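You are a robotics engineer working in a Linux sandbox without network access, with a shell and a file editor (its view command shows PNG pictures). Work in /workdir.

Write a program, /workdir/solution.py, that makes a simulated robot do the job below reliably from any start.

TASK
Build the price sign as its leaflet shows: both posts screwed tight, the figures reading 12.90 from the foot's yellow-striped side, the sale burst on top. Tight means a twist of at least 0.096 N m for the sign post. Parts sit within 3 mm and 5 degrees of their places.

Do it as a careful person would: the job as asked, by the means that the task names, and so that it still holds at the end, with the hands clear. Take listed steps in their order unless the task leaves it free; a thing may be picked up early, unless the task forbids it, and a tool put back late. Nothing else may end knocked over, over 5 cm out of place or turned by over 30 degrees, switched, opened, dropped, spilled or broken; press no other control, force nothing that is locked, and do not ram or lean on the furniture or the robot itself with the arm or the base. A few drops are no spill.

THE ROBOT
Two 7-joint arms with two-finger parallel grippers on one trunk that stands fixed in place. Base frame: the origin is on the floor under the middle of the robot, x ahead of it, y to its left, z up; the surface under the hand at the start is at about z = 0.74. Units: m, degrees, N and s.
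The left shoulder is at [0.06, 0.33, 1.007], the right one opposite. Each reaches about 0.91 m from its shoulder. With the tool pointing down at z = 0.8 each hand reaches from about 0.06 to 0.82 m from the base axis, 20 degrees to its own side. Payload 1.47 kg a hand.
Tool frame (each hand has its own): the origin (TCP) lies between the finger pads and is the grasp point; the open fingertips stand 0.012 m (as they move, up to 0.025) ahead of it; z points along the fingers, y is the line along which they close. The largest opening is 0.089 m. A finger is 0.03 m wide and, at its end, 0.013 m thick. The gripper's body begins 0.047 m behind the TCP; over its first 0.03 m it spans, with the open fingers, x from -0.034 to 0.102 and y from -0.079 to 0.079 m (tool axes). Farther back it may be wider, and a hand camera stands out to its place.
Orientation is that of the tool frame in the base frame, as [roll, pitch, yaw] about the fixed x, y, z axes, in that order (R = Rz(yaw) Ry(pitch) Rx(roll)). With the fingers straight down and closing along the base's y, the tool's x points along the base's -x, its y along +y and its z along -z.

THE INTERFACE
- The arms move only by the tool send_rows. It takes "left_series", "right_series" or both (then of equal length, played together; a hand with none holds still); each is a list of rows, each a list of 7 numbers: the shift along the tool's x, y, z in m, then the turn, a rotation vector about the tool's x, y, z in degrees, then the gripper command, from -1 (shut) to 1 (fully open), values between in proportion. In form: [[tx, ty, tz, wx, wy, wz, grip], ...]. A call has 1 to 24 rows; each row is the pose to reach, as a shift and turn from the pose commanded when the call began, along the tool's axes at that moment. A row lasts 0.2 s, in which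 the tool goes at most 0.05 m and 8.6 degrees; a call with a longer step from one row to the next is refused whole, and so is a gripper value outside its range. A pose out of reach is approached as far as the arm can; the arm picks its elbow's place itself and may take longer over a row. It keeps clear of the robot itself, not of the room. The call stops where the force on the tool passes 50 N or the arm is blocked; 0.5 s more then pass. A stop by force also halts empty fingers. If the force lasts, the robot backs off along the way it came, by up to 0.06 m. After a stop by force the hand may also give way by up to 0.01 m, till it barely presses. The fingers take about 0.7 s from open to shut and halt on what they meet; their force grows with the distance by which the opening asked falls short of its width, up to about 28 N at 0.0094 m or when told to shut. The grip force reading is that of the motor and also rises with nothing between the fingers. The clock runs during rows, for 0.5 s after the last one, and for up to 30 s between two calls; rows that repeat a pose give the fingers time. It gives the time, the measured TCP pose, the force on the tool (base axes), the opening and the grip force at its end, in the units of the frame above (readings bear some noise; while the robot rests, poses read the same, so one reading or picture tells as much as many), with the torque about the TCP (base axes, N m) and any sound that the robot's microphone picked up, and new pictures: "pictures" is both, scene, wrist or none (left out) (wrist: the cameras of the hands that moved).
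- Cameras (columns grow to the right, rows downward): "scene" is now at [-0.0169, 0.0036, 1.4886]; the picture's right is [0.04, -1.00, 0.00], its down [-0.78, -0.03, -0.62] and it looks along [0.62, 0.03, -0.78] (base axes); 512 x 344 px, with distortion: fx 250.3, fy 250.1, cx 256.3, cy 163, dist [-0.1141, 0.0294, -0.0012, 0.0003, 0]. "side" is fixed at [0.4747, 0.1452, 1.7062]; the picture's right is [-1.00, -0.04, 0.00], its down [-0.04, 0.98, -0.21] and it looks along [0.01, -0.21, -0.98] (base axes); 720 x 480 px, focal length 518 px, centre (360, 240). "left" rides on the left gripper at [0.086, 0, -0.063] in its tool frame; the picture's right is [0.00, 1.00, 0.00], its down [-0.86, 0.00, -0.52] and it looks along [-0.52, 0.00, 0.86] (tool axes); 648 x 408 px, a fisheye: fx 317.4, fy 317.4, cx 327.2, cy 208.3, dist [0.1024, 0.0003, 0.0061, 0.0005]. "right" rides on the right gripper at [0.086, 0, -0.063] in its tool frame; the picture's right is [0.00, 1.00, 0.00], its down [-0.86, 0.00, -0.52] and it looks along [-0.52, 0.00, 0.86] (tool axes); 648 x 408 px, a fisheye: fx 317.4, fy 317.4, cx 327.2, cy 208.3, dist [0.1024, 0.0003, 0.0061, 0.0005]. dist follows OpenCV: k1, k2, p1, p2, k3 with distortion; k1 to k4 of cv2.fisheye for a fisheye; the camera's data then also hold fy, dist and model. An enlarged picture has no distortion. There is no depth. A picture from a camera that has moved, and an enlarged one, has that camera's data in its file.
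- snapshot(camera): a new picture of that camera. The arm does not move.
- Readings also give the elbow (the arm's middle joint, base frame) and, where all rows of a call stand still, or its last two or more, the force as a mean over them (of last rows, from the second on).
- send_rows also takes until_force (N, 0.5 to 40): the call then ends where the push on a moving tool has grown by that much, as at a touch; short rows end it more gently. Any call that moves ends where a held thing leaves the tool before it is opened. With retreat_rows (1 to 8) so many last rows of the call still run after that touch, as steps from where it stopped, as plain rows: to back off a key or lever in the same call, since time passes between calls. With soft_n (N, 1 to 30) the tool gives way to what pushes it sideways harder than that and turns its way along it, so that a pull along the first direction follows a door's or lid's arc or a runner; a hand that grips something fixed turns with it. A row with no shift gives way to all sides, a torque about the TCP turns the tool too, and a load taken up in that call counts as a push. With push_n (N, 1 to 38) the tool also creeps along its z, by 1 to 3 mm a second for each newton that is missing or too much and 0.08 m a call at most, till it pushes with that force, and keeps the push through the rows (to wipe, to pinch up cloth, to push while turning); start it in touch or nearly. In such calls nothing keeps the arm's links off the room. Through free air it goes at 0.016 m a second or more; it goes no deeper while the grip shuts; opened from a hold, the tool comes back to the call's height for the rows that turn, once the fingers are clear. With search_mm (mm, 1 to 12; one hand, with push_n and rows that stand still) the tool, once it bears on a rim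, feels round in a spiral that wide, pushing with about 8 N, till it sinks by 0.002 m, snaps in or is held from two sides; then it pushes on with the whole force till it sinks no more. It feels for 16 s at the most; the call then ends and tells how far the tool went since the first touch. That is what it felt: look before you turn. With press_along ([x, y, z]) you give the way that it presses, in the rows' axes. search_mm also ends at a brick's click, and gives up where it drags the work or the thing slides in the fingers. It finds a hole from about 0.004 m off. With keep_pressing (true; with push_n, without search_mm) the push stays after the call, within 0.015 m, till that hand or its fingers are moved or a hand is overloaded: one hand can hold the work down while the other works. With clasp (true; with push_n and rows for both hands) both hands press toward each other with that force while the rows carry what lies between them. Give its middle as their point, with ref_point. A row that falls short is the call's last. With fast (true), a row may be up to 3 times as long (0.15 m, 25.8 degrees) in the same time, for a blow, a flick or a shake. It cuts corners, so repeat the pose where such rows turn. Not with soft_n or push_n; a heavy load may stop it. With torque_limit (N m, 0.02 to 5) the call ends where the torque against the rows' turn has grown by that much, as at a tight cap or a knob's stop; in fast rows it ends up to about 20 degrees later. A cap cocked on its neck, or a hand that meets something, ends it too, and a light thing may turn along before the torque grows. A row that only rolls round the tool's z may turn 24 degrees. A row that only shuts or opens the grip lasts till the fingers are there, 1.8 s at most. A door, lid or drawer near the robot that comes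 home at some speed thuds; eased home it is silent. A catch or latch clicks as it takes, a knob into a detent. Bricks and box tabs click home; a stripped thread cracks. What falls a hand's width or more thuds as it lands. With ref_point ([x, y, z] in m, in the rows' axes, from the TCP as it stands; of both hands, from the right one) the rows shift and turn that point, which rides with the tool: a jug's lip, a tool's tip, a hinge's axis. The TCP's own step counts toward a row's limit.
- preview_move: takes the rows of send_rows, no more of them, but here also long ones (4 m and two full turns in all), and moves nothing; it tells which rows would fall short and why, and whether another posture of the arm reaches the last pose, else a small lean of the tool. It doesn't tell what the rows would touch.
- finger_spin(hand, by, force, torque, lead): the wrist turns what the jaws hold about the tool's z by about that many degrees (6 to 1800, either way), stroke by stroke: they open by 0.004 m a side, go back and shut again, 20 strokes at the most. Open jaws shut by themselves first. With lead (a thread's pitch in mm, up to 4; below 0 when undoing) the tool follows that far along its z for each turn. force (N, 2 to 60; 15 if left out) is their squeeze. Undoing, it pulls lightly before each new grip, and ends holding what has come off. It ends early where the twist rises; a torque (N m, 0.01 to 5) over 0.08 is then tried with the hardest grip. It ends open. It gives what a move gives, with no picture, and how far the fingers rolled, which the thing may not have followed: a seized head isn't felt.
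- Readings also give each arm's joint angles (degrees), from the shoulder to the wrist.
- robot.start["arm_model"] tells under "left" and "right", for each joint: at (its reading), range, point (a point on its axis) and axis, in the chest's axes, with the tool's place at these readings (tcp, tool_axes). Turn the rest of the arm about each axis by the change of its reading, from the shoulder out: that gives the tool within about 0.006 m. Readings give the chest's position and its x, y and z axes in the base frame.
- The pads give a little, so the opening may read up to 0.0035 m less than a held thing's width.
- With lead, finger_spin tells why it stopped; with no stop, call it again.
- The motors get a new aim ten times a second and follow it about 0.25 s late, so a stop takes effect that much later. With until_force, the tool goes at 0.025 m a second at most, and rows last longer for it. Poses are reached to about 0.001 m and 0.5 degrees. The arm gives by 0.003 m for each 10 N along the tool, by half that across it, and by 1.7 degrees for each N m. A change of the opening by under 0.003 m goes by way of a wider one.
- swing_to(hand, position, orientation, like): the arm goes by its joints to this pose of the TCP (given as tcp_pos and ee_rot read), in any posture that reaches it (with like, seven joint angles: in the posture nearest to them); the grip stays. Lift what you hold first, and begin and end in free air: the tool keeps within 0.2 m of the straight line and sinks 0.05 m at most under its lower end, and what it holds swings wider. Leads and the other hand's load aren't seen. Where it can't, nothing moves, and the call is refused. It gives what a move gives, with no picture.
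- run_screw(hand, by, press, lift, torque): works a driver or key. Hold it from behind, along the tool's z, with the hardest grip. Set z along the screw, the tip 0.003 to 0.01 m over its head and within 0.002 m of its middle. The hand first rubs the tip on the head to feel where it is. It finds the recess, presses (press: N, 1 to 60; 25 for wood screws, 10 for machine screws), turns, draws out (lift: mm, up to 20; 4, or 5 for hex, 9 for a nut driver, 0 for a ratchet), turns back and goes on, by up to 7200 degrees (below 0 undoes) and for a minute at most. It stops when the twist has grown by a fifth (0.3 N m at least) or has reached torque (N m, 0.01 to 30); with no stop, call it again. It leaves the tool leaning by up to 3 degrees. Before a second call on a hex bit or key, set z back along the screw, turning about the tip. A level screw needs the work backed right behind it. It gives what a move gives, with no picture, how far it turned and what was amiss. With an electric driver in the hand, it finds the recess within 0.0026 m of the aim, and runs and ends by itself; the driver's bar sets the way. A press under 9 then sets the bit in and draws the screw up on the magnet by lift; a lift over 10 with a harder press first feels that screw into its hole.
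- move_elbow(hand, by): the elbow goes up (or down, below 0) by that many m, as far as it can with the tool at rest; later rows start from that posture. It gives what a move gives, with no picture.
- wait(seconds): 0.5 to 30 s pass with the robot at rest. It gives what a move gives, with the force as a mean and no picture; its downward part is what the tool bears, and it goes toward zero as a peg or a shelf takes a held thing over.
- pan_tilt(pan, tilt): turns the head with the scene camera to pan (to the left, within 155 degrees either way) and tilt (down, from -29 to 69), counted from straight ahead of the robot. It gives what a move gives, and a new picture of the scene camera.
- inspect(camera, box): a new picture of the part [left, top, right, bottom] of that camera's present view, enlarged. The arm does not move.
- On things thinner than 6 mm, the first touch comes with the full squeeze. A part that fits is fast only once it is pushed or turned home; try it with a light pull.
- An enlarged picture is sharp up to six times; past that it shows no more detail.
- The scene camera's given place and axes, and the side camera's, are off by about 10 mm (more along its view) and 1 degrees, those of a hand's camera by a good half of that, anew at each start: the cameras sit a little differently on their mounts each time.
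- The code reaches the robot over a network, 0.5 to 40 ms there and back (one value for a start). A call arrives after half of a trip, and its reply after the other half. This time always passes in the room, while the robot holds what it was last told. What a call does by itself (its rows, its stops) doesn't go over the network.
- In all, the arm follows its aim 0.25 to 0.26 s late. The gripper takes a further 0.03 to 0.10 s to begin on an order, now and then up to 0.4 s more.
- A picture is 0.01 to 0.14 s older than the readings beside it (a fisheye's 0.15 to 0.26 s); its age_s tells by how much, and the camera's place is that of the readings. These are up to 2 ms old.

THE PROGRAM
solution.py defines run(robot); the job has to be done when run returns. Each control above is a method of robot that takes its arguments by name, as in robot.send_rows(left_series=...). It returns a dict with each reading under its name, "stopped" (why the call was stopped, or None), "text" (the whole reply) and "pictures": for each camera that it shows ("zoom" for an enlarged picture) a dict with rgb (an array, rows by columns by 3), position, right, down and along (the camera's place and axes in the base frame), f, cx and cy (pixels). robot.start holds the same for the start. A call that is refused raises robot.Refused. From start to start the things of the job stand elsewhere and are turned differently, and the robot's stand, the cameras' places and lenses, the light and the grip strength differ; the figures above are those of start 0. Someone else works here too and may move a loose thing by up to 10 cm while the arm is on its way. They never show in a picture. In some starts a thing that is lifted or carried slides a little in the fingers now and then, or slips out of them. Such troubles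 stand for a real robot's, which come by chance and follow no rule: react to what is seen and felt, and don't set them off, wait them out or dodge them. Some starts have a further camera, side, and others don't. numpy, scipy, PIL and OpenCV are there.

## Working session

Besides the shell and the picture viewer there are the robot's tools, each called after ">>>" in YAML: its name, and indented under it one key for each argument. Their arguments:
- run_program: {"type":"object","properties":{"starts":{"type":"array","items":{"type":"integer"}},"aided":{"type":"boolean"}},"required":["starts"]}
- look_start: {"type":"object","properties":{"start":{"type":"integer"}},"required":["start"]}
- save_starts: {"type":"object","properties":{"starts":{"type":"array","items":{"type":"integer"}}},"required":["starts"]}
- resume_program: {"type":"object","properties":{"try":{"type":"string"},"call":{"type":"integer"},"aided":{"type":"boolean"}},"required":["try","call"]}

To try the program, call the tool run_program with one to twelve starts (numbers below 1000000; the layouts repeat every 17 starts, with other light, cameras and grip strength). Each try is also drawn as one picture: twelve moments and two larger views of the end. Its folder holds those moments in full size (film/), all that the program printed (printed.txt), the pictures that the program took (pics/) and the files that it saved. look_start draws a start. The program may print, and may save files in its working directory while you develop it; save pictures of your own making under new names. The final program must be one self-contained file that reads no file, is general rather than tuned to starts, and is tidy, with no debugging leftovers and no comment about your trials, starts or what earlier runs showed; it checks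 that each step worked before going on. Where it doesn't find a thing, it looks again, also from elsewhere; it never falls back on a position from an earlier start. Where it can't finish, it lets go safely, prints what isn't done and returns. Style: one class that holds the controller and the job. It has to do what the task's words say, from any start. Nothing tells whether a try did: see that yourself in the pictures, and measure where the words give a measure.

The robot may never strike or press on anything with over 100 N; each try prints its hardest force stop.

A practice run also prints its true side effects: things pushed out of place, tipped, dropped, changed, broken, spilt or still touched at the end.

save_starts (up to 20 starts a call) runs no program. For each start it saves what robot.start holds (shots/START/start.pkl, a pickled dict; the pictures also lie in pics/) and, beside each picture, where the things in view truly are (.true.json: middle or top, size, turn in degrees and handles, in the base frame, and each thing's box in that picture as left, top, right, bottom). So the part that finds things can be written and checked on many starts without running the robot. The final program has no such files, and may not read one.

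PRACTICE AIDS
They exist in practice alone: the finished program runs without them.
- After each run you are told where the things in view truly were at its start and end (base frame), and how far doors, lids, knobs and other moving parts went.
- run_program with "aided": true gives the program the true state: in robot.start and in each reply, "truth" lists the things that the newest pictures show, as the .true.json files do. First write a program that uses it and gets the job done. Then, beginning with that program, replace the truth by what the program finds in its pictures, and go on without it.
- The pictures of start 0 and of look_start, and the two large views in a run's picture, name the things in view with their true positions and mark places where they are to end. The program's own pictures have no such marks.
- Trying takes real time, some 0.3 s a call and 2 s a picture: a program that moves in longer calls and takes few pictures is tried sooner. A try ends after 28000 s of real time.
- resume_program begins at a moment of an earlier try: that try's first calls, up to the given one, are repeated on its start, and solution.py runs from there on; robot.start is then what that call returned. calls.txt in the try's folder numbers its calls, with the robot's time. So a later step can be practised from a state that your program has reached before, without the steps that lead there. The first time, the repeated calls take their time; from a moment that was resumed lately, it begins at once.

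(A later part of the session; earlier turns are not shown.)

```bash
cd /workdir && cat ctl.py
```

```text
from see import *


class Controller:
    def __init__(self, robot):
        self.robot = robot
        self.now = robot.start
        chest = np.array(self.now["chest position"])
        self.arms = {hand: Record(
            at=np.array(model["at"]), range=np.array(model["range"]), points=model["point"] + chest,
            axes=model["axis"] / np.linalg.norm(model["axis"], axis=1, keepdims=True), tcp=model["tcp"] + chest,
            tool=Rotation.from_matrix(np.transpose(model["tool_axes"])).as_matrix())
            for hand, model in robot.start["arm_model"].items()}
        self.lenses = {camera: Record(
            f=picture["f"], centre=np.array([picture["cx"], picture["cy"]]), size=picture["rgb"].shape[1::-1])
            for camera, picture in robot.start["pictures"].items()}
        self.mounts = {camera: np.eye(4) for camera in ("scene", *HANDS)}
        self.opening = dict.fromkeys(HANDS, FULL_OPENING)
        self.shunned = {hand: [] for hand in HANDS}
        self.hand, self.load, self.head, self.overview = HANDS[0], None, None, None
        self.things, self.steps, self.within_reach, self.knocks = [], [], False, 0

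    # Moving the arms

    def call(self, name, **arguments):
        reply = getattr(self.robot, name)(**arguments)
        if "left_tcp_pos" in reply:
            self.now = reply
        if self.load:
            part = self.load.part
            part.pose = self.tool() @ inverse(self.load.grasp)
            if abs(self.reading("gripper_width") - self.load.width) > 0.003:
                part.pose, part.lost, self.load = set_on(part.kind, part.pose, TABLE), True, None
                raise Mishap(f"the {part.kind.name} slipped out of the fingers")
        return reply

    def reading(self, name, hand=None):
        return np.array(self.now[f"{hand or self.hand}_{name}"])

    def tool(self, hand=None):
        pose = shift(*self.reading("tcp_pos", hand))
        pose[:3, :3] = Rotation.from_euler("xyz", self.reading("ee_rot", hand), degrees=True).as_matrix()
        return pose

    def rows(self, path, **options):
        """Sends the poses as rows; returns why the call was stopped, if it was."""
        back, grip = inverse(self.tool()), 2 * self.opening[self.hand] / FULL_OPENING - 1
        series = [[float(v) for v in (*(back @ pose)[:3, 3], *turn_of(back @ pose), grip)] for pose in path]
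        return self.call("send_rows", **{self.hand + "_series": series}, **options)["stopped"]

    def line(self, goal, step=0.02, **options):
        """Goes straight to the goal; returns why it was stopped, if it was."""
        path = between(self.tool(), goal, step) + [goal]
        for first in range(0, len(path), 24):
            stage = path[first:first + 24]
            if stopped := self.rows(stage, **options):
                return stopped
            if not is_near(self.tool(), stage[-1], 0.025, 1.5):
                return "out of reach"
        return None

    def rise(self, height):
        self.line(shift(z=height) @ self.tool(), 0.01)

    def settle(self, goal):
        """Goes straight to the goal and takes out what error is left."""
        for _ in range(3):
            if not is_near(self.tool(), goal, 0.0006, 0.5):
                self.line(goal, 0.012)
        if not is_near(self.tool(), goal, 0.005, 3):
            self.shunned[self.hand].append((goal, 3))
            raise Mishap(f"the {self.hand} hand did not get there")

    def jaws(self, opening):
        self.opening[self.hand] = min(opening, FULL_OPENING)
        self.rows([self.tool()] * 2)
        return self.reading("gripper_width")

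    def swing_to(self, pose, angles):
        """Swings to the pose, in the posture nearest to the angles; returns what stopped it, if anything."""
        orientation = Rotation.from_matrix(pose[:3, :3]).as_euler("xyz", degrees=True).tolist()
        return self.call("swing_to", hand=self.hand, position=pose[:3, 3].tolist(), orientation=orientation,
                         like=angles.tolist())["stopped"]

    def swing(self, goal):
        """Goes to the goal by the joints, in two halves if need be; returns whether it got there."""
        arm, start, before = self.arms[self.hand], self.tool(), self.reading("joint angles")
        angles = arm_solve(arm, goal[None])[0][0]
        halfway = (angles + before) / 2
        for stages in ([(goal, angles)], [(arm_chain(arm, halfway[None])[2][0], halfway), (goal, angles)]):
            with suppress(self.robot.Refused):
                if not any(self.swing_to(*stage) for stage in stages):
                    return not self.rows([self.tool()])
                self.knocks += 1
                self.swing_to(start, before)
                break
        if self.knocks > 2:
            raise Unfinished("the arms keep meeting something unseen")
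        return False

    def room(self, angles):
        """For each posture, the least room round the working arm and its load."""
        return np.min(self.clearance(self.hand, angles, self.opening[self.hand], load=self.load), 0)

    def perches(self, pose):
        """The pose itself, and poses over it between which and it the hand has a free straight way."""
        arm, found = self.arms[self.hand], []
        inward = (arm.points[0] - pose[:3, 3]) * (0.6, 0.6, 0)
        for rise in (0, 0.04, 0.09, 0.15):
            top = shift(*inward * max(0, rise - 0.04)) @ shift(z=rise) @ pose
            angles, spare = arm_solve(arm, np.array([pose, *between(pose, top, 0.01)]))
            rooms = self.room(angles)
            if not rise or spare[-1] >= 0 and rooms.min() > min(0.004, rooms[0] - 0.002):
                found.append(Record(pose=top, angles=angles[-1], rise=rise, room=rooms[0]))
        return found

    def routes(self, goal):
        """Ways to rise, swing over and come down to the goal, the plainest first, with the room that each spares."""
        arm, starts, ends = self.arms[self.hand], self.perches(self.tool()), self.perches(goal)
        starts[0].angles = self.reading("joint angles")
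        needed = min(0.01, starts[0].room - 0.002, ends[0].room - 0.002)
        pairs = sorted(product(starts, ends), key=lambda pair: pair[0].rise + pair[1].rise)
        for arch, (first, last) in product((0, 0.1, 0.2), pairs):
            crest = shift(z=arch) @ arm_chain(arm, (first.angles + last.angles)[None] / 2)[2]
            over, spare = arm_solve(arm, crest)
            if not arch or spare[0] >= 0:
                postures = [first.angles, *over[:bool(arch)], last.angles]
                arc = np.vstack([np.linspace(*leg, 60) for leg in zip(postures, postures[1:])])
                swings = [*crest[:bool(arch)], last.pose]
                yield Record(first=first, last=last, swings=swings, spare=self.room(arc).min() - needed)

    def travel(self, goal):
        """Takes the hand to the goal, over the things on the table; returns whether it got there."""
        best = None
        for route in self.routes(goal):
            if route.spare > (best.spare + 0.002 if best else 0):
                best = route
                if best.spare > 0.015:
                    break
        if best:
            if best.first.rise:
                self.line(best.first.pose)
            if all(self.swing(pose) for pose in best.swings) and best.last.rise and self.line(goal, until_force=8):
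                self.line(best.last.pose)
        self.log("  route", best and (best.first.rise, len(best.swings), best.last.rise, round(best.spare * 1000)))
        if is_near(self.tool(), goal, 0.015, 6):
            return True
        self.shunned[self.hand].append((goal, np.inf))
        return False

    def reach(self, goal):
        if not self.travel(goal):
            raise Mishap(f"the {self.hand} hand did not get there")

    def rest_pose(self, hand):
        side = 1 if hand == "left" else -1
        return hand_pose((0.25, 0.36 * side, 1.08), -120 * side)

    def park(self):
        if gap(self.tool(), self.rest_pose(self.hand))[0] > 0.02:
            self.reach(self.rest_pose(self.hand))

    def use(self, hand):
        """Makes this the working hand, unless the other one holds a part; the other one gets out of the way."""
        if hand != self.hand and not self.load:
            self.park()
            self.hand = hand

    # Room and reach

    def nearer_hand(self, point):
        return min(HANDS, key=lambda hand: np.linalg.norm(self.arms[hand].points[0] - point))

    def others(self, *parts):
        """The things whose places are known, without these."""
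        return [thing for thing in self.things if not thing.lost and not any(thing is part for part in parts)]

    def distances(self, points, without=(), table=True):
        """Distance of each point from the table and the things on it."""
        nearest = points[..., 2] - TABLE if table else np.full(points.shape[:-1], np.inf)
        for thing in self.others(*without, self.load and self.load.part):
            near = np.linalg.norm(points - middle_of(thing), axis=-1) < thing.kind.radius + 0.11
            local = apply(inverse(thing.pose), points[near])[:, None]
            beyond = np.maximum(thing.kind.boxes[:, 0] - local, local - thing.kind.boxes[:, 1])
            nearest[near] = np.minimum(nearest[near], np.linalg.norm(np.maximum(beyond, 0), axis=-1).min(1))
        return nearest

    def outside(self, points):
        """How far each point lies outside the outline round all the things on the table."""
        ways = rod(1, 0, 0)[::2].T
        corners = np.vstack([apply(thing.pose, thing.kind.solids[0]) for thing in self.others()])
        return (points @ ways - (corners @ ways).max(0)).max(-1)

    def clearance(self, hand, angles, opening, target=None, load=None):
        """For each posture, the room round the fingers and their load, and round the hand and arm."""
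        joints, _, tools = arm_chain(self.arms[hand], angles)
        fingers, body = hand_spheres(opening)
        if load:
            corners = apply(inverse(load.grasp), load.part.kind.corners)
            fingers = np.vstack([fingers, np.c_[corners, np.zeros(len(corners))]])
        near, far = apply_each(tools, fingers[:, :3]), apply_each(tools, body[:, :3])
        share = np.linspace(0, 1, 6)[:, None]
        forearm = joints[:, 3:4] * (1 - share) + joints[:, 5:6] * share
        round_fingers = (self.distances(near, [target]) - fingers[:, 3]).min(1)
        round_hand = (np.minimum(self.distances(far), far[..., 0] - TRUNK_FRONT) - body[:, 3]).min(1)
        return round_fingers, np.minimum(round_hand, self.distances(forearm).min(1) - 0.07)

    def strain(self, hand, poses, opening, target=None, margin=0.0, load=None):
        """What it costs to put the tool at each pose: endless where it is out of reach or would collide."""
        angles, spare = arm_solve(self.arms[hand], poses)
        cost, reached = np.full(len(poses), np.inf), spare > 0
        if reached.any():
            fingers, body = np.array(self.clearance(hand, angles[reached], opening, target, load)) - margin
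            tight = ramp(fingers, 0.004, 0) + 2 * ramp(body, 0.03, 0) ** 2 + ramp(spare[reached], 25, 0) ** 2
            cost[reached] = np.where((fingers > 0) & (body > 0.002), tight, np.inf)
        for pose, penalty in self.shunned[hand]:
            cost[alike(poses, pose, 0.03)] += penalty
        return cost
```

```bash
cd /workdir && cat geo.py
```

```text
"""Builds the price sign: two posts, the rail, the figures 12.90 and the sale burst."""
from contextlib import suppress
from itertools import product

import cv2
import numpy as np
from scipy.optimize import linear_sum_assignment
from scipy.spatial.transform import Rotation

TABLE = 0.74
TRUNK_FRONT = 0.14
FULL_OPENING = 0.089
FINGERTIP = 0.025
HANDS = ("left", "right")


class Record:
    """A few named values."""

    def __init__(self, **values):
        self.__dict__.update(values)


class Mishap(Exception):
    """A step went wrong; it can be tried again."""


class Unfinished(Exception):
    """The job cannot go on."""


# Poses are 4 x 4 matrices; lengths are in metres and angles in degrees.

inverse = np.linalg.inv


def shift(x=0.0, y=0.0, z=0.0):
    pose = np.eye(4)
    pose[:3, 3] = x, y, z
    return pose


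def turn(x=0.0, y=0.0, z=0.0):
    pose = np.eye(4)
    pose[:3, :3] = Rotation.from_rotvec([x, y, z], degrees=True).as_matrix()
    return pose


def apply(pose, points):
    return np.asarray(points) @ pose[:3, :3].T + pose[:3, 3]


def apply_each(poses, points):
    return points @ poses[:, :3, :3].transpose(0, 2, 1) + poses[:, None, :3, 3]


def turn_of(pose):
    return Rotation.from_matrix(pose[:3, :3]).as_rotvec(degrees=True)


def yaw_of(pose):
    return np.degrees(np.arctan2(pose[1, 0], pose[0, 0]))


def gap(first, second):
    """Distance and angle between two poses."""
    step = inverse(first) @ second
    return np.linalg.norm(step[:3, 3]), np.linalg.norm(turn_of(step))


def is_near(first, second, distance, angle):
    return np.less(gap(first, second), (distance, angle)).all()


def spacing(poses, pose):
    """How far each of the poses is from this one."""
    return np.linalg.norm(poses[:, :3, 3] - pose[:3, 3], axis=1)


def alike(poses, pose, distance):
    """Which of the poses are within the distance of this one, and turned nearly as it is."""
    return (spacing(poses, pose) < distance) & ((poses * pose)[:, :3, :3].sum((1, 2)) > 2.95)


def unit(vectors):
    return vectors / np.linalg.norm(vectors, axis=-1, keepdims=True)


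def ramp(value, low, high):
    return np.clip((value - low) / (high - low), 0, 1)


def between(start, goal, step):
    """Poses on the straight way to the goal, at most a row apart."""
    way, swing = goal[:3, 3] - start[:3, 3], turn_of(inverse(start) @ goal)
    count = int(np.ceil(max(1, np.linalg.norm(way) / step, np.linalg.norm(swing) / 7)))
    return [shift(*way * t) @ start @ turn(*swing * t) for t in np.arange(1, count + 1) / count]


def hand_pose(point, azimuth, lean=0.0):
    """Fingers down at the point, the camera towards the azimuth, the body leaning to that side."""
    return shift(*point) @ turn(z=azimuth) @ turn(x=180) @ turn(y=-lean)


HAND_CAMERA = shift(0.086, 0, -0.063) @ turn(y=-31.1) @ turn(z=90)


def view_pose(point, azimuth, elevation, distance):
    """The tool pose at which the hand's camera looks at the point."""
    pose = hand_pose(point, azimuth, 58.9 - elevation)
    camera = pose @ HAND_CAMERA
    return shift(*(point - camera[:3, 2] * distance - camera[:3, 3])) @ pose


def fingertip(opening):
    """How far the fingertips stand ahead of the tool's origin; they swing back as they open."""
    return FINGERTIP - 2.7 * max(0, opening - 0.02) ** 2


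def hand_spheres(opening):
    """Balls (x, y, z, radius) in the tool frame that fill the fingers, and the rest of the hand."""
    tip = fingertip(opening)
    finger = [(0.0125, 0.003, 0.003, 0.003), (0.0125, 0.003, 0.012, 0.003), (0.0125, 0.003, 0.025, 0.003),
              (0.009, 0.007, 0.017, 0.007), (0.009, 0.007, 0.032, 0.007), (0.007, 0.01, 0.047, 0.009)]
    fingers = [(i * x, j * (opening / 2 + y), tip - z, r) for x, y, z, r in finger for i in (-1, 0, 1) for j in (-1, 1)]
    halves = [(0, opening / 2 + 0.022, tip - 0.063, 0.011), (0, 0.072, -0.056, 0.012), (0, 0.076, -0.072, 0.013),
              (0.012, 0.034, -0.064, 0.019), (-0.012, 0.034, -0.064, 0.019), (0, 0.018, -0.1, 0.037)]
    body = [(x, j * y, z, r) for x, y, z, r in halves for j in (-1, 1)]
    body += [(0.012, 0, -0.064, 0.019), (-0.012, 0, -0.064, 0.019), (-0.04, 0, -0.103, 0.028), (0.09, 0, -0.08, 0.027),
             (0.055, 0, -0.105, 0.015), (0, 0, -0.155, 0.055), (0, 0, -0.21, 0.06)]
    return np.array(fingers), np.array(body)


def arm_chain(arm, angles):
    """For each set of joint angles: the joints' points, their axes and the tool pose."""
    rotation, offset = np.tile(np.eye(3), (len(angles), 1, 1)), np.zeros((len(angles), 3))
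    points, axes = [], []
    for point, axis, change in zip(arm.points, arm.axes, np.radians(angles - arm.at).T):
        points.append(rotation @ point + offset)
        axes.append(rotation @ axis)
        rotation = rotation @ Rotation.from_rotvec(change[:, None] * axis).as_matrix()
        offset = points[-1] - rotation @ point
    tool = np.tile(np.eye(4), (len(angles), 1, 1))
    tool[:, :3, :3], tool[:, :3, 3] = rotation @ arm.tool, rotation @ arm.tcp + offset
    return np.stack(points, 1), np.stack(axes, 1), tool


def arm_solve(arm, poses):
    """Joint angles with the elbow up for each tool pose, and the degrees left to the nearest limit."""
    goal, goal_z = poses[:, :3, 3], poses[:, :3, 2]
    way = goal - 0.25 * goal_z - arm.points[0]
    angles = np.tile([0.0, 25.0, -20.0, 95.0, 0.0, 70.0, 0.0], (len(poses), 1))
    angles[:, 0] = arm.axes[0][2] * np.degrees(np.arctan2(way[:, 1], way[:, 0])) + 20
    free = [0, 1, 3, 4, 5]
    for _ in range(16):
        points, axes, tool = arm_chain(arm, angles)
        tcp, z = tool[:, :3, 3], tool[:, :3, 2]
        error = np.hstack([goal - tcp, 0.2 * (goal_z - z)])
        slope = np.dstack([np.cross(axes, tcp[:, None] - points), 0.2 * np.cross(axes, z[:, None])])[:, free]
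        step = np.linalg.solve(slope @ slope.transpose(0, 2, 1) + 2e-4 * np.eye(5), slope @ error[..., None])[..., 0]
        angles[:, free] += np.degrees(step / np.maximum(1, np.abs(step).max(1, keepdims=True) / 0.35))
        angles[:, 3] = np.maximum(angles[:, 3], 30)
    x, goal_x = tool[:, :3, 0], poses[:, :3, 0]
    angles[:, 6] = np.degrees(np.arctan2((np.cross(x, goal_x) * axes[:, 6]).sum(1), (x * goal_x).sum(1)))
    spare = np.minimum(np.minimum(angles - arm.range[:, 0], arm.range[:, 1] - angles).min(1) - 8, angles[:, 3] - 38)
    return angles, np.where(np.abs(error).max(1) < 1e-3, spare, -1)


# The things. Each has its origin under its middle, x along its width and its front towards -y.

UPRIGHT, FLAT = np.eye(4), turn(x=90)


def block(length, width, bottom, top, x=0.0, y=0.0):
    return np.array(list(product((x - length / 2, x + length / 2), (y - width / 2, y + width / 2), (bottom, top))))


def rod(radius, bottom, top, x=0.0):
    angles = np.radians(range(0, 360, 30))
    return np.array([(x + radius * np.cos(a), radius * np.sin(a), z) for a in angles for z in (bottom, top)])


def star():
    """The burst's head: its core and its twelve spikes."""
    angles = np.radians(range(0, 360, 15))
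    reach = np.tile([1, 0.76], 12)
    rim = np.c_[0.056 * reach * np.cos(angles), 0.0952 + 0.0338 * reach * np.sin(angles)]
    pieces = [rim[1::2]] + [rim[[i - 1, i, i + 1]] for i in range(0, 24, 2)]
    return [np.array([(x, y, z) for x, z in piece for y in (-0.002, 0.002)]) for piece in pieces]


def pinch(tip, azimuth, lean, width=0.0):
    """A grasp with the fingertips at that point of the part."""
    return hand_pose(tip, azimuth, lean) @ shift(z=-fingertip(width))


def side_grasps(azimuth, heights, beyond, width, leans, frame=UPRIGHT):
    """Slanting grasps for a part that has fallen over; the fingertips' corners reach so far beyond its middle."""
    grasps = []
    for side, height, lean, sign in product((azimuth, azimuth + 180), heights, leans, (-1, 1)):
        corner = 0.0125 * abs(np.cos(np.radians(lean))) + 0.003 * (1 - np.sin(np.radians(lean)))
        tip = apply(turn(z=side), (sign * (corner - beyond), 0, height))
        pose = frame @ pinch(tip, side, sign * lean, width)
        grasps.append(Record(pose=pose, width=width, opening=width + 0.008, firm=False))
    return grasps


# Poses in which the shut fingertips, or their lower corner, press on the origin.
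PRESSES = np.array([hand_pose((0, 0, 0), azimuth, lean) @ shift(-0.015 * np.sign(lean), 0, -FINGERTIP)
                    for azimuth, lean in product(range(0, 360, 20), (0, -20, 20, -35, 35, -50, 50, -65, 65, -75, 75))])


def top_grasps(poses, width, slack=0.016, firm=True):
    return [Record(pose=pose, width=width, opening=width + slack, firm=firm) for pose in poses]


def kind_of(name, solids, looks, attitudes=(UPRIGHT,), **traits):
    """A kind of thing: the convex solids it fills, those that show in each tint, and the ways it can stand or lie.

    Its other traits: how deep it sits in a socket (depth), by how many degrees it rocks there (play), the turns with
    which it fits its seat (turns) and that leave its outline the same (flips), the height under which its outline
    is lost in shadow (shade), the share of the outline that has to be seen (least_share), its centre of mass (weight)
    and how far its flat side reaches round that (face)."""
    corners = np.vstack(solids)
    middle = (corners.min(0) + corners.max(0)) / 2
    boxes = np.array([(solid.min(0), solid.max(0)) for solid in solids])
    grid = product(*(np.linspace(low, high, int((high - low) / 0.015) + 2) for low, high in zip(*boxes[0])))
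    usual = dict(shade=-1.0, fallen_looks=looks, least_share=0.42, weight=middle, face=0.004, play=0.0,
                 flips=[UPRIGHT, turn(z=180)], grasps=[])
    return Record(
        **{**usual, **traits}, name=name, solids=solids, looks=looks, corners=corners, middle=middle, boxes=boxes,
        radius=np.linalg.norm(corners - middle, axis=1).max(),
        marks=np.unique(np.vstack([list(grid), corners]).round(4), axis=0),
        attitudes=[shift(*-apply(way, middle)[:2], -apply(way, corners)[:, 2].min()) @ way for way in attitudes])


def is_upright(pose):
    return pose[2, 2] > 0.7


def looks_of(kind, pose):
    return kind.looks if is_upright(pose) else kind.fallen_looks


def middle_of(thing):
    return apply(thing.pose, thing.kind.middle)


STUDS = (-0.06, 0.06)
SOCKETS = dict(zip("1290", (-0.0787, -0.034, 0.034, 0.0787)))
PEGS = (-0.04, 0.04)
RACK_SLOTS = 0.067 * (np.arange(6) - 2.5)
FOOT_TOP, POST_BODY, THREAD, SOCKET_FLOOR, HOLDER_FLOOR = 0.017, 0.07, 0.004, 0.015, 0.008
FOOT_TRAIL = 0.135
HOVER = 0.03
RAISING = (40, 50, 60, 70, 80)

FOOT = kind_of(
    "foot", [block(0.199, 0.09, 0, 0.016)] + [block(0.008, 0.008, 0, 0.029, x) for x in STUDS],
    dict(dark=[block(0.199, 0.0776, 0, 0.016, y=0.0058)],
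         yellow=[block(0.184, 0.012, 0.016, 0.0165, y=-0.039), block(0.184, 0.0003, 0.0075, 0.0165, y=-0.045)]),
    shade=0.006, flips=[UPRIGHT])

POST_SOLIDS = [rod(0.01, 0, POST_BODY), rod(0.004, POST_BODY, 0.083)]
# The part of a lying post that mirrors the ceiling.
POST_GLEAM = [rod(0.0079, 0.0005, 0.0695, 0.0032), rod(0.0032, POST_BODY, 0.082, 0.0013)]
POST = kind_of(
    "post", POST_SOLIDS, dict(pale=[rod(0.01, POST_BODY - 0.0004, POST_BODY)]), (UPRIGHT, turn(y=-90)),
    fallen_looks=dict(pale=POST_GLEAM), depth=0.012, turns=range(0, 360, 30),
    grasps=top_grasps([pinch((0, 0, 0.02), a, 0) for a in range(0, 360, 30)], 0.02)
    + side_grasps(0, [0.038], 0.008, 0.02, RAISING)
    + side_grasps(0, [0.012, 0.035, 0.058], 0.003, 0.02, (60, 90, 120)))

RAIL_SOLIDS = [block(0.2035, 0.0216, 0, 0.017), block(0.0193, 0.0113, 0.017, 0.039)]
RAIL_SOLIDS += [block(0.0425, 0.0112, 0.017, 0.0295, x) for x in SOCKETS.values()]
RAIL = kind_of(
    "rail", RAIL_SOLIDS, dict(red=RAIL_SOLIDS), (UPRIGHT, FLAT),
    depth=0.013, turns=(0, 180), weight=np.array([0, 0, 0.01]),
    grasps=top_grasps([pinch((0, 0, 0.019 + 0.016 * abs(np.sin(np.radians(lean)))), a, lean)
                       for a in (0, 180) for lean in (0, 12, -12, -24, -36)], 0.0115)
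    + top_grasps([pinch((x, 0, 0.019), a, 0) for x in (-0.034, 0.034) for a in (0, 180)], 0.0112, 0.01, firm=False)
    + side_grasps(90, [0.0435], 0.009, 0.0193, (62, 70, 78)))

TILE_SOLIDS = [block(0.036, 0.0045, 0, 0.056)]
TILE = kind_of(
    "tile", TILE_SOLIDS, dict(pale=TILE_SOLIDS), (UPRIGHT, FLAT, turn(y=90)),
    depth=0.015, turns=(0,), play=2.0, face=0.013,
    flips=[turn(z=a) @ way for a in (0, 180) for way in (UPRIGHT, shift(z=0.056) @ turn(y=180))],
    grasps=top_grasps([pinch((0, 0, 0.0185 + abs(lean) / 4000), a, lean)
                       for a in (0, 180) for lean in (0, 12, -12, 24, -24, -36)], 0.0045)
    + top_grasps([pinch((0, 0, 0.031), a, lean) @ shift(z=0.006)
                  for a in (0, 180) for lean in (-130, -90, -50, 50, 90, 130)], 0.0045, 0.01, firm=False)
    + side_grasps(90, [0.033], 0.0018, 0.036, RAISING) + side_grasps(90, [0.023], 0.0018, 0.036, (120, 130, 140))
    + side_grasps(90, [0.008, 0.028, 0.048], 0.0012, 0.036, [90])
    + side_grasps(90, [0], 0.0012, 0.056, (45, 65, 90, 115, 135), shift(z=0.028) @ turn(y=90)))

BURST_SOLIDS = [block(0.012, 0.004, 0, 0.07)] + star()
BURST = kind_of(
    "burst", BURST_SOLIDS, dict(yellow=BURST_SOLIDS), (UPRIGHT, FLAT),
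    depth=0.025, turns=(0, 180), play=2.5, weight=np.array([0, 0, 0.089]), face=0.022,
    grasps=top_grasps([pinch((0, 0, 0.094), a, lean) @ shift(z=0.02 - abs(lean) / 2000)
                       for a in (0, 180) for lean in (0, 15, -15, -23, -30, -35, -40, -50, -60)], 0.004, 0.026)
    + side_grasps(90, [0.045], 0.0016, 0.012, RAISING + (90, 105, 120, 135))
    + side_grasps(90, [0.025], 0.0012, 0.012, (90, 120)))

RACK_SOLIDS = [block(0.41, 0.03, 0, HOLDER_FLOOR)] + [block(0.044, 0.013, 0, 0.023, x) for x in RACK_SLOTS]
HOLDER_SOLIDS = [block(0.13, 0.05, 0, HOLDER_FLOOR)] + [block(0.008, 0.008, 0, 0.02, x) for x in PEGS]
STAND_SOLIDS = [block(0.06, 0.04, 0, HOLDER_FLOOR), block(0.026, 0.018, 0, 0.034)]
RACK = kind_of("tile rack", RACK_SOLIDS, {})
HOLDER = kind_of("post holder", HOLDER_SOLIDS, {})
STAND = kind_of("burst stand", STAND_SOLIDS, {})

# The three holders are found by the parts that stand in them.
RACKED_TILES = [block(0.036, 0.0045, 0.02, 0.064, x) for x in RACK_SLOTS]
PEGGED_POSTS = [solid + (x, 0, HOLDER_FLOOR) for solid in POST_SOLIDS for x in PEGS]
POST_SHOULDERS = [rod(0.01, 0.0776, 0.078, x) for x in PEGS]
STANDING_BURST = [solid + (0, 0, HOLDER_FLOOR) for solid in BURST_SOLIDS]
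FULL_RACK = kind_of("row of tiles", RACK_SOLIDS + RACKED_TILES, dict(pale=RACKED_TILES))
FULL_HOLDER = kind_of("pair of posts", HOLDER_SOLIDS + PEGGED_POSTS, dict(pale=POST_SHOULDERS), least_share=0.56)
FULL_STAND = kind_of("burst in its stand", STAND_SOLIDS + STANDING_BURST, dict(yellow=STANDING_BURST), play=BURST.play)

OUT_OF_BOUNDS = block(1.6, 0.6, -0.3, 0.7, y=0.3)  # all that lies behind the leaflet's plane
LEAFLET = kind_of("leaflet", [block(0.43, 0.02, -0.01, 0.3, y=0.01), OUT_OF_BOUNDS],
                  dict(pale=[block(0.42, 0, 0, 0.03)], ink=[block(0.135, 0, 0.03, 0.092, 0.125)]), flips=[UPRIGHT])
LEAFLET.attitudes = [turn(x=-27)]

# The centre lines of the printed figures, in millimetres across and up the tile.
STROKES = {
    "0": [(0, 49), (5, 47), (8, 41), (8, 29), (5, 23), (0, 21), (-5, 23), (-8, 29), (-8, 41), (-5, 47), (0, 49)],
    "1": [(-5, 44), (1, 49), (1, 21)],
    "2": [(-7, 44), (-4, 48), (0, 49), (5, 47), (7, 42), (5, 36), (-8, 21), (8, 21)],
    "5": [(7, 49), (-6, 49), (-7, 37), (0, 39), (6, 36), (8, 30), (5, 23), (0, 21), (-7, 24)],
    "7": [(-8, 49), (8, 49), (-2, 21)],
    "9": [(8, 41), (5, 35), (0, 33), (-5, 35), (-8, 41), (-5, 47), (0, 49), (5, 47), (8, 41),
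          (8, 28), (5, 23), (0, 21), (-6, 24)],
}


def sits(kind, pose, place):
    """Whether a part with this measured pose is in that place."""
    step = inverse(place) @ pose
    angle = np.degrees(np.arccos(min(1, step[2, 2]))) if kind is POST else np.linalg.norm(turn_of(step))
    return np.hypot(*step[:2, 3]) < 0.004 and abs(apply(step, kind.middle)[2] - kind.middle[2]) < 0.0035 and angle < 6


def unrolled(pose):
    """A fallen post's pose with its x axis on top."""
    return pose if is_upright(pose) else pose @ turn(z=np.degrees(np.arctan2(pose[2, 1], pose[2, 0])))


def set_on(kind, pose, height):
    """The pose raised or lowered till the thing's lowest corner is at that height."""
    return shift(z=height - apply(pose, kind.corners)[:, 2].min()) @ pose


def laid_level(kind, pose):
    """The pose turned about the thing's middle till its steepest axis is plumb."""
    axis = pose[:3, np.argmax(np.abs(pose[2, :3]))]
    middle = apply(pose, kind.middle)
    return shift(*middle) @ turn(*np.degrees(np.cross(axis * np.sign(axis[2]), (0, 0, 1)))) @ shift(*-middle) @ pose


def levelled(kind, pose):
    """The pose set level on the table, a holder's plate or the foot, if it nearly is so."""
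    level = laid_level(kind, pose)
    for height in (0, HOLDER_FLOOR, 0.016):
        resting = set_on(kind, level, TABLE + height)
        if np.linalg.norm(apply(resting, kind.corners) - apply(pose, kind.corners), axis=1).max() < 0.005:
            return resting
    return None
```

```bash
cd /workdir && cat see.py; cat drops.py devstub.py devjob.py build.py
```

```text
from geo import *


# Pictures. A view is an enlarged picture with the pose of its camera.

def tints(rgb):
    """How much each pixel looks like each material, from 0 to 255."""
    logs = np.log(cv2.GaussianBlur(rgb.astype(np.float32), (0, 0), 0.8) + 4)
    warm, sunny, light = logs[..., 0] - logs[..., 1], logs[..., 1] - logs[..., 2], logs.mean(2)
    table = (np.abs(warm - 0.26) < 0.18) & (np.abs(sunny - 0.43) < 0.22)
    if not table.any():
        table = ~table
    warm, sunny, light = (value + usual - np.median(value[table])
                          for value, usual in ((warm, 0.22), (sunny, 0.4), (light, 0)))
    red = ramp(warm, 0.45, 0.85) * ramp(warm - sunny, -0.1, 0.2)
    yellow = ramp(sunny - warm, 0.4, 0.9) * ramp(warm, -0.25, -0.1)
    grey = ramp(warm + sunny, 0.52, 0.22) * ramp(warm, -0.35, -0.2) * ramp(warm, 0.35, 0.2)
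    wood = ramp(warm + sunny, 0.3, 0.5) * ramp(sunny, 0.1, 0.25) * ramp(warm, 0, 0.1) * (1 - red) * (1 - yellow)
    pale, dark = grey * ramp(light, -0.5, -0.1), grey * ramp(light, 0.3, -0.1)
    return {name: np.uint8(255 * tint) for name, tint in
            dict(red=red, yellow=yellow, grey=grey, wood=wood, pale=pale, dark=dark, ink=1 - pale).items()}


def project(view, points):
    local = apply(inverse(view.camera), points)
    return np.clip(view.f * local[..., :2] / np.maximum(local[..., 2:], 1e-3) + view.centre, -2e4, 2e4)


def sample(image, pixels):
    pixels = np.float32(pixels).reshape(len(pixels), -1, 2)
    return np.float32(cv2.remap(image, pixels, None, cv2.INTER_LINEAR)) / 255


def silhouette(shape, pieces):
    mask = np.zeros(shape, np.uint8)
    for pixels in pieces:
        cv2.fillConvexPoly(mask, cv2.convexHull(np.int32(np.round(pixels * 8))), 255, shift=3)
    return mask


def without_lookalikes(view, kind, others):
    """The view with the leaflet, and whatever has the tint of this kind of thing, left out."""
    solids = []
    for other, tint in product(others, kind.looks):
        shown = other.kind.solids[:1] if other.kind is LEAFLET else looks_of(other.kind, other.pose).get(tint, [])
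        solids += [apply(other.pose, solid) for solid in shown]
    covered = silhouette(view.free.shape, [project(view, solid) for solid in solids])
    return Record(**dict(vars(view), free=view.free & ~cv2.dilate(covered, np.ones((7, 7)))))


def behind(eye, points, pose, boxes):
    """Which points lie behind or inside one of the boxes."""
    start = apply(inverse(pose), points)
    way = apply(inverse(pose), eye) - start + 1e-9
    way /= np.linalg.norm(way, axis=1, keepdims=True)
    low, high = ((boxes[:, side] + inset - start[:, None]) / way[:, None] for side, inset in ((0, 5e-4), (1, -5e-4)))
    return (np.maximum(low, high).min(2) > np.maximum(np.minimum(low, high).max(2), 0)).any(1)


def hidden(eye, points, things):
    return np.any([behind(eye, points, thing.pose, thing.kind.boxes) for thing in things], 0)


def outline(view, solids):
    """Points along the solids' outline in the view, with the outward directions in the picture."""
    pieces = [project(view, solid) for solid in solids]
    points, normals = [np.zeros((0, 3))], [np.zeros((0, 2))]
    for solid, pixels in zip(solids, pieces):
        ring = cv2.convexHull(np.float32(pixels), returnPoints=False)[:, 0]
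        for first, second in zip(ring, np.roll(ring, -1)):
            way = pixels[second] - pixels[first]
            length = np.hypot(*way)
            if 3 < length < 4000:
                count = int(np.ceil(length / 9))
                points.append(solid[first] + (np.arange(count)[:, None] + 0.5) / count * (solid[second] - solid[first]))
                normals.append(np.tile(way[::-1] * (1, -1) / length, (count, 1)))
    points, normals = np.vstack(points), np.vstack(normals)
    if len(points):
        outer = sample(silhouette(view.free.shape, pieces), project(view, points) + 2.5 * normals)[:, 0] < 0.3
        points, normals = points[outer], normals[outer]
    return points, normals


def edge_offsets(view, tint, pixels, normals, reach):
    """How far out from each pixel the tint ends, and how clearly."""
    steps = np.arange(-reach - 6, reach + 6.1, 0.5)
    lines = [np.clip(pixels[:, None] + steps[:, None] * normals[:, None] + normals[:, None, ::-1] * (side, -side),
                     0, np.array(view.free.shape[::-1]) - 1) for side in (-1.5, 0, 1.5)]
    share, colour, free = (np.mean([sample(image, line) for line in lines], 0)
                           for image in (view.tints[tint], view.rgb, view.free))
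    contrast = (share[:, 7:-17] - share[:, 17:-7]) * free[:, 7:-17] * free[:, 17:-7]
    best = np.argmax(contrast * np.exp(-0.5 * (steps[12:-12] / reach) ** 2), 1)
    change = np.linalg.norm(np.gradient(colour, axis=1), axis=2)
    rows = np.arange(len(pixels))[:, None]
    peak = best + 7 + np.argmax(change[rows, best[:, None] + 7 + np.arange(11)], 1)
    near = peak[:, None] + np.arange(-4, 5)
    weight = np.maximum(change[rows, near] - 0.4 * change[rows, peak[:, None]], 1e-9)
    return np.average(steps[near], 1, weight), contrast[rows[:, 0], best]


def edges(view, part, others, reach):
    """The visible points of the part's outline, and where the picture has them.

    Each row holds a point, the pixels by which it moves outward for a metre along each axis,
    its offset in pixels and the contrast of the edge found."""
    rows, eye = [np.zeros((0, 8))], view.camera[:3, 3]
    for tint, solids in looks_of(part.kind, part.pose).items():
        points, normals = outline(view, [apply(part.pose, solid) for solid in solids])
        if not len(points):
            continue
        pixels = project(view, points)
        seen = (sample(view.free, pixels)[:, 0] > 0.9) & (points[:, 2] >= TABLE + part.kind.shade)
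        unlike = [is_upright(part.pose) and not any(solid is shown for shown in solids) for solid in part.kind.solids]
        seen &= ~hidden(eye, points, [thing for thing in others if thing is not part])
        seen &= ~behind(eye, points, part.pose, part.kind.boxes[unlike])
        if seen.any():
            points, normals, pixels = points[seen], normals[seen], pixels[seen]
            moves = [project(view, points + step) - pixels for step in 1e-5 * np.eye(3)]
            slope = np.stack([(move * normals).sum(1) for move in moves], 1) / 1e-5
            rows.append(np.column_stack([points, slope, *edge_offsets(view, tint, pixels, normals, reach)]))
    return np.vstack(rows)


def agreement(views, part, others, favour=0.0):
    """The share of the part's visible outline that the views bear out, and the weight of that evidence."""
    found = np.vstack([edges(view, part, others, 2) for view in views])
    borne_out = np.sum(ramp(found[:, 7], 0.1, 0.35) * ramp(np.abs(found[:, 6]), 3.5, 2))
    return borne_out / (len(found) + 3), borne_out - (0.35 - favour) * len(found)


# How many millimetres and degrees a thing is likely to be off: along and about x, y and z.
ON_TABLE = (25, 25, 0, 0, 0, 4)
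ANYHOW = (10, 10, 10, 12, 12, 12)


def nudge(change):
    return shift(*change[:3] / 1000) @ turn(*change[3:])


def leverage(frame, found):
    """The pixels by which each edge moves for a millimetre along, and a degree about, the frame's axes."""
    arm, slope = found[:, :3] - frame[:3, 3], found[:, 3:6]
    return np.hstack([slope @ frame[:3, :3] / 1000, np.radians(np.cross(arm, slope) @ frame[:3, :3])])


def adjust(views, parts, others, spread, reaches=(16, 8, 4, 3), pivot=None, mount_spread=(0,) * 6):
    """Moves the parts, and the camera on its mount, till the outlines fit the views. Returns the camera's move.

    The spreads say how many millimetres and degrees each is likely to be off: along and about the pivot's axes,
    or else the base's axes through its middle."""
    spreads = np.r_[np.tile(spread, len(parts)), mount_spread] + 1e-4
    total, mount = np.zeros(len(spreads)), np.eye(4)
    for reach in reaches:
        frames = [shift(*middle_of(part)) if pivot is None else pivot for part in parts]
        slopes, offsets = [], []
        for view, (index, part) in product(views, enumerate(parts)):
            found = edges(view, part, others, reach)
            found = found[found[:, 7] > 0.25]
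            slope = np.zeros((len(found), len(parts) + 1, 6))
            slope[:, index], slope[:, -1] = leverage(frames[index], found), -leverage(view.camera, found)
            slopes.append(slope.reshape(-1, len(spreads)))
            offsets.append(found[:, 6])
        slopes, offsets, step = np.vstack(slopes), np.concatenate(offsets), np.zeros(len(spreads))
        for scale in reach * np.array([1, 0.5, 0.3, 0.2, 0.2]):
            weighted = 0.3 * slopes.T / (scale ** 2 + (offsets - slopes @ step) ** 2)
            stiffness = weighted @ slopes + np.diag(spreads ** -2)
            step = np.linalg.solve(stiffness, weighted @ offsets - total / spreads ** 2)
        total += step
        *moves, camera_move = (nudge(change) for change in step.reshape(-1, 6))
        for part, frame, move in zip(parts, frames, moves):
            part.pose = frame @ move @ inverse(frame) @ part.pose
        for view in views:
            view.camera = view.camera @ camera_move
        mount = mount @ camera_move
    return mount


def search(views, kind, poses, radius, step, count=1):
    """Slides the poses, which differ by their yaw, as far as the radius; returns the best (score, pose) pairs."""
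    looks, span, ring = looks_of(kind, poses[0]), int(radius / step), np.ones((7, 7), np.uint8)
    corners = np.vstack([solid for solids in looks.values() for solid in solids])
    placed = np.vstack([apply(pose, corners) for pose in poses])
    middle = placed.mean(0)
    half = span + int(1.5 * np.linalg.norm(placed - middle, axis=1).max() / step) + 6
    grid = middle + step * np.dstack([*np.mgrid[-half:half + 1, -half:half + 1][::-1], np.zeros((2 * half + 1,) * 2)])
    scores = np.zeros((len(poses), len(looks), 2 * span + 1, 2 * span + 1), np.float32)
    for view in views:
        eye, pixels = view.camera[:3, 3], project(view, grid)
        free = sample(view.free, pixels)
        for layer, (tint, solids) in enumerate(looks.items()):
            share = sample(view.tints[tint], pixels) * free
            doubt = share + 0.4 * (1 - free)
            for score, pose in zip(scores[:, layer], poses):
                rays = [apply(pose, solid) - eye for solid in solids]
                hits = [eye + ray * (middle[2] - eye[2]) / np.minimum(ray[:, 2:], -0.01) for ray in rays]
                pieces = [(hit - middle)[:, :2] / step + half for hit in hits]
                low = np.clip(np.int32(np.vstack(pieces).min(0)) - 4, span, 2 * half - span - 1)
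                high = np.clip(np.int32(np.vstack(pieces).max(0)) + 6, low + 1, 2 * half - span + 1)
                window = np.s_[low[1] - span:high[1] + span, low[0] - span:high[0] + span]
                inner = silhouette((high - low)[::-1], [piece - low for piece in pieces])
                for image, mask, sign in ((share, inner, 1), (doubt, cv2.dilate(inner, ring) - inner, -1)):
                    score += sign * cv2.matchTemplate(image[window], np.float32(mask / (mask.sum() + 1)), cv2.TM_CCORR)
    scores = np.maximum(scores / len(views), 0).prod(1) ** (1 / len(looks))
    best, results = scores.max(0), []
    for _ in range(count):
        row, column = np.unravel_index(best.argmax(), best.shape)
        pose = shift((column - span) * step, (row - span) * step) @ poses[scores[:, row, column].argmax()]
        results.append((best[row, column], pose))
        cv2.circle(best, (int(column), int(row)), int(0.03 / step), -1, -1)
    return results


def legibility(views, pose, figure, others):
    """How well the front of a tile at that pose shows the figure: up to 1, and middling if no view shows the front."""
    across, up = np.meshgrid(np.arange(-13, 14), np.arange(17, 54))
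    stroke = 4 * np.int32(STROKES[figure]) - (-54, 66)
    ink = cv2.polylines(np.zeros((4 * 37, 4 * 27), np.uint8), [stroke], False, 255, 18)
    ink = cv2.resize(ink, (27, 37), interpolation=cv2.INTER_AREA).ravel()
    face, scores = np.column_stack([across.ravel(), np.full(across.size, -2.3), up.ravel()]) / 1000, []
    for view in views:
        eye, points = view.camera[:3, 3], apply(pose, face)
        sight = apply(inverse(pose), eye) - TILE.middle
        seen = (sample(view.free, project(view, points))[:, 0] > 0.9) & ~hidden(eye, points, others)
        if -sight[1] < 0.25 * np.linalg.norm(sight) or seen.mean() < 0.55:
            continue
        for x, z in product((-0.0015, 0, 0.0015), repeat=2):
            light = sample(view.rgb, project(view, apply(pose, face[seen] + (x, 0, z))))[:, 0].sum(1)
            contrast = light.std() / light.mean()
            scores.append(-np.corrcoef(light, ink[seen])[0, 1] * ramp(contrast, 0.1, 0.25) if contrast > 0.1 else 0)
    return max(scores, default=0.4)
"""practice harness: the whole job, with some parts let fall on the way so that fetching them is exercised"""
from devjob import *
class Drops(Dev):
    def lay_out(s):
        super().lay_out(); n=int(os.getcwd().split('start')[-1]); s.rng=np.random.default_rng(n)
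        s.todrop=[s.steps[3+s.rng.integers(4)],[s.burst,s.rail,s.burst,s.posts[1]][n%4]]
    def put(s,part,move):
        if move.final and any(p is part for p in s.todrop):
            s.todrop=[p for p in s.todrop if p is not part]; rng=s.rng
            a=s.tool(); b=shift(z=part.kind.depth+HOVER+.02)@move.goal@s.load.grasp
            for _ in range(20):
                g=shift(*((a-b)[:3,3]*(1,1,0)*rng.uniform(0,0.7)**1.5))@shift(*rng.normal(0,.012,2))@b@turn(z=rng.uniform(-25,25))
                if np.isfinite(s.strain(s.hand,g[None],0,margin=.01,load=s.load))[0]: break
            s.travel(g); s.log('DROP',nm(part),pz(part.pose))
            s.opening[s.hand]=s.load.width+0.004
            ld,s.load=s.load,None; s.rows([s.tool()@shift(*rng.normal(0,.004,3))@turn(*rng.normal(0,2.5,3))]); s.opening[s.hand]=0; s.rows([s.tool()]*3); s.load=ld; ld.width=1; s.rows([s.tool()])
        return super().put(part,move)
import sys; sys.path.insert(0,'/workdir')
from devjob import *
def run(robot):
    d=Dev(robot); d.go(d.run)
"""Development wrapper: logs, compares with the truth when there is one, and keeps the vision inputs."""
import os
os.environ['OMP_NUM_THREADS']='1'
from job import *
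import job,pickle,time,traceback,copy
cv2.setNumThreads(1)
np.set_printoptions(precision=1,suppress=True,linewidth=200)
NAMES={'5':'five','9':'nine','1':'one','0':'zero','7':'seven','2':'two'}
KEY={'foot':'sign foot','rail':'figure rail','post':'sign post','burst':'sale burst'}
def nm(t): return t.kind.name+getattr(t,'figure','')
def pz(p): return f"{(p[:3,3]*1000).round(1)} yaw {yaw_of(p):.1f} z{p[2,:3].round(2).tolist()}"
def mixin(Base):
  class Dev(Base):
    def __init__(s,robot):
        s.f=open('log.txt','w'); s.fresh=[]; s.ncall=0; s.nsnap=0; s.lastviews=[]; super().__init__(robot)
    def log(s,*a): print(f"{s.now['t']:.0f} c{s.ncall} [{time.process_time():.0f}]",*a,file=s.f,flush=True)
    def call(s,name,**a):
        rb=s.robot
        class P:
            Refused=rb.Refused
            def __getattr__(p,n):
                def f(**k):
                    s.ncall+=1
                    try: r=getattr(rb,n)(**k)
                    except rb.Refused as e: s.log('  ! REFUSED',n,str(e)[:200]); raise
                    if r.get('pictures'): s.fresh=r.get('truth') or []
                    extra=[l[:150] for l in r['text'].split('\n') if not l.startswith(('t:','left','right','chest','head')) and 'as much as was asked' not in l and not l.startswith(('stops so far','force stops'))]
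                    if n not in('inspect','snapshot','pan_tilt') and extra: s.log('  !',n,extra)
                    return r
                return f
        s.robot=P()
        try: return super().call(name,**a)
        finally: s.robot=rb
    def vs(s,t,pose=None):
        pose=t.pose if pose is None else pose
        k=f'figure {NAMES[t.figure]} tile' if t.kind is TILE and hasattr(t,'figure') else KEY.get(t.kind.name)
        c=[x for x in s.fresh if x['name']==k]
        if not c: return ''
        m=apply(pose,t.kind.middle); x=min(c,key=lambda x:np.linalg.norm(x['centre']-m)); d=(m-x['centre'])*1000
        if abs(pose[2,2])>.9: d=d@turn(z=yaw_of(pose))[:3,:3]
        sym=360 if t.kind in(TILE,FOOT) else 180
        dy=0 if t.kind is POST else (yaw_of(pose)-x['yaw']+sym/2)%sym-sym/2
        return f"| err {d} {dy:.1f} tilt {x['tilt']} z{x['foot_top_z']}"+(' <<<<<' if np.linalg.norm(d)>2.5 else '')
    def snap(s,tag,views,thing):
        s.nsnap+=1; os.makedirs('snap',exist_ok=True)
        vv=[Record(jpg=cv2.imencode('.png',v.rgb)[1],free=cv2.imencode('.png',v.free)[1],camera=v.camera,f=v.f,centre=v.centre) for v in views]
        st={k:v for k,v in s.__dict__.items() if k not in('robot','f','now','lastviews','overview','rng')}
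        st['now']={k:v for k,v in s.now.items() if k!='pictures'}
        pickle.dump(dict(tag=tag,views=vv,thing=thing,state=st),open(f'snap/{s.nsnap:03d}_{tag}_{nm(thing).replace(" ","")}.pkl','wb')); return s.nsnap
    def view(s,*a):
        v=super().view(*a); s.lastviews.append(v); return v
    def traced(s,tag,thing,f):
        s.lastviews=[]; before=(thing.pose,thing.lost,s.load and s.load.grasp); r=f(); after=(thing.pose,thing.lost,s.load and s.load.grasp)
        thing.pose,thing.lost=before[:2]
        if s.load: s.load.grasp=before[2]
        n=s.snap(tag,s.lastviews,thing)
        thing.pose,thing.lost=after[:2]
        if s.load: s.load.grasp=after[2]
        return r,n
    def spot(s,t,*a):
        super().spot(t,*a); s.log('spot',nm(t),pz(t.pose),s.vs(t))
    def survey(s,*a):
        try: return super().survey(*a)
        except Exception as e: s.log('MISHAP survey',repr(e)); raise
    def calibrate(s,h):
        def f():
            try: return super(Dev,s).calibrate(h)
            except Mishap as e: return e
        v,n=s.traced('cal',s.foot,f); m=s.mounts[h]
        if isinstance(v,Mishap): s.log('cal',n,'FAILED',[round(float(agreement(s.lastviews,t,s.others())[0]),2) for t in(s.foot,s.rail,s.rack)],s.vs(s.foot),s.vs(s.rail)); raise v
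        s.log('cal',n,h,len(v),m[:3,3]*1000,turn_of(m).round(2).tolist(),[round(float(agreement(v,t,s.others())[0]),2) for t in(s.foot,s.rail,s.rack)],s.vs(s.foot),s.vs(s.rail)); return v
    def read_rack(s,v):
        s.snap('rack',v,s.rack)
        r=super().read_rack(v); s.log('rack',{f:(round(apply(inverse(s.rack.pose),p[:3,3])[0]/.067+2.5),round(float(legibility(v,p,f,s.others())),2)) for f,p in r.items()},'head',s.mounts['scene'][:3,3]*1000,turn_of(s.mounts['scene'])); return r
    def examine(s,t):
        r,n=s.traced('exam',t,lambda:super(Dev,s).examine(t))
        s.log('exam',n,nm(t),s.hand[0],r,len(s.lastviews),'share %.2f'%agreement(s.lastviews,t,s.others(t))[0] if s.lastviews else '',pz(t.pose),s.vs(t)); return r
    def glance(s,t):
        p=t.pose; r,n=s.traced('conf',t,lambda:super(Dev,s).glance(t))
        s.log('conf',n,nm(t),'None' if r>.62 else 'LOW','share %.2f'%r,'moved %.1f %.1f'%(gap(p,t.pose)[0]*1000,gap(p,t.pose)[1]),s.vs(t)); return r
    def best_slide(s,t,o):
        m=super().best_slide(t,o); s.log('SLIDE',nm(t),m and m.behind and 'BEHIND' or '',m and (m.hand,m.way*1000,'lean %.0f'%np.degrees(np.arccos(-m.press[2,2]))),'from',middle_of(t)*1000); return m
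    def travel(s,g):
        r=super().travel(g)
        if not r: s.log('  UNREACHED',s.hand,pz(g),s.reading('joint angles'),arm_solve(s.arms[s.hand],g[None])[0][0])
        return r
    def likely(s,t,g,*a):
        r=super().likely(t,g,*a); s.log('likely',nm(t),[(round(float(next(x[0] for x in g if x[1] is p)),2),(apply(p,t.kind.middle)*1000).round().astype(int).tolist()) for p in r]); return r
    def gauge(s,c=''):
        t=s.load.part; g=s.load.grasp; r,n=s.traced('gauge',t,lambda:super(Dev,s).gauge()); d=g@inverse(s.load.grasp); p=s.tool()@inverse(s.load.grasp)
        s.log('gauge',n,nm(t),c,r,'share %.2f'%agreement(s.lastviews,Record(kind=t.kind,pose=p),s.others(t))[0],d[:3,3]*1000,turn_of(d),s.vs(t,p)); return r
    def take(s,t,m):
        s.log('TAKE',nm(t),m.hand,'cost %.1f'%m.cost,'final' if m.final else 'rest '+pz(m.goal),'firm' if m.grasp.firm else 'side','lean %.0f'%np.degrees(np.arccos(min(1,-m.grasp.pose[2,2])))); super().take(t,m)
    def jaws(s,o):
        w=super().jaws(o)
        if o==0: s.log('  shut',w,s.reading('wrist_force'))
        return w
    def line(s,g,*a,**k):
        r=super().line(g,*a,**k)
        if r and 'until_force' in k: s.log('  touch %.1f above aim'%(1000*(s.tool()[2,3]-g[2,3])))
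        return r
    def lower(s,t,m,p):
        g=p@s.load.grasp; r=super().lower(t,m,p); s.log('  lower',nm(t),r,'off',(s.tool()-g)[:3,3]@p[:3,:3]*1000); return r
    def check(s,t):
        r=super().check(t)
        if t.placed: s.log('PLACED',nm(t))
        return r
    def best_pull(s):
        p=super().best_pull(); s.log('PULL',s.hardship(s.foot.pose),s.stretch(s.foot.pose),p and (p.hand,p.way*1000,p.blocked,round(p.cost,1))); return p
    def go(s,f):
        try: f()
        except Exception as e: s.log('EXC',traceback.format_exc()); print('EXC',repr(e))
        s.log('END',[nm(p) for p in s.steps if not p.placed])
  return Dev
Dev=mixin(Job)
"""Joins the parts into one file."""
import re,sys
def rd(f): return open('/workdir/'+f).read()
def body(f):
    s=rd(f); return s[s.index('\n',s.index('\nclass ')+1)+1:].rstrip('\n')
see=rd('see.py'); see=see[see.index('# Pictures.'):]
out=rd('geo.py').rstrip('\n')+'\n\n\n'+see.rstrip('\n')+'\n\n\nclass SignBuilder:\n    """Drives the two arms, finds and measures the things, and builds the sign."""\n\n'
out+='\n\n'.join(body(f) for f in('ctl.py','eye.py','job.py'))+'\n\n\ndef run(robot):\n    SignBuilder(robot).run()\n'
out=re.sub(r'\n *self\.log\(.*','',out)
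open(sys.argv[1] if len(sys.argv)>1 else '/workdir/solution.py','w').write(out)
print(len(out.split('\n')),'lines',len(out),'chars')
```

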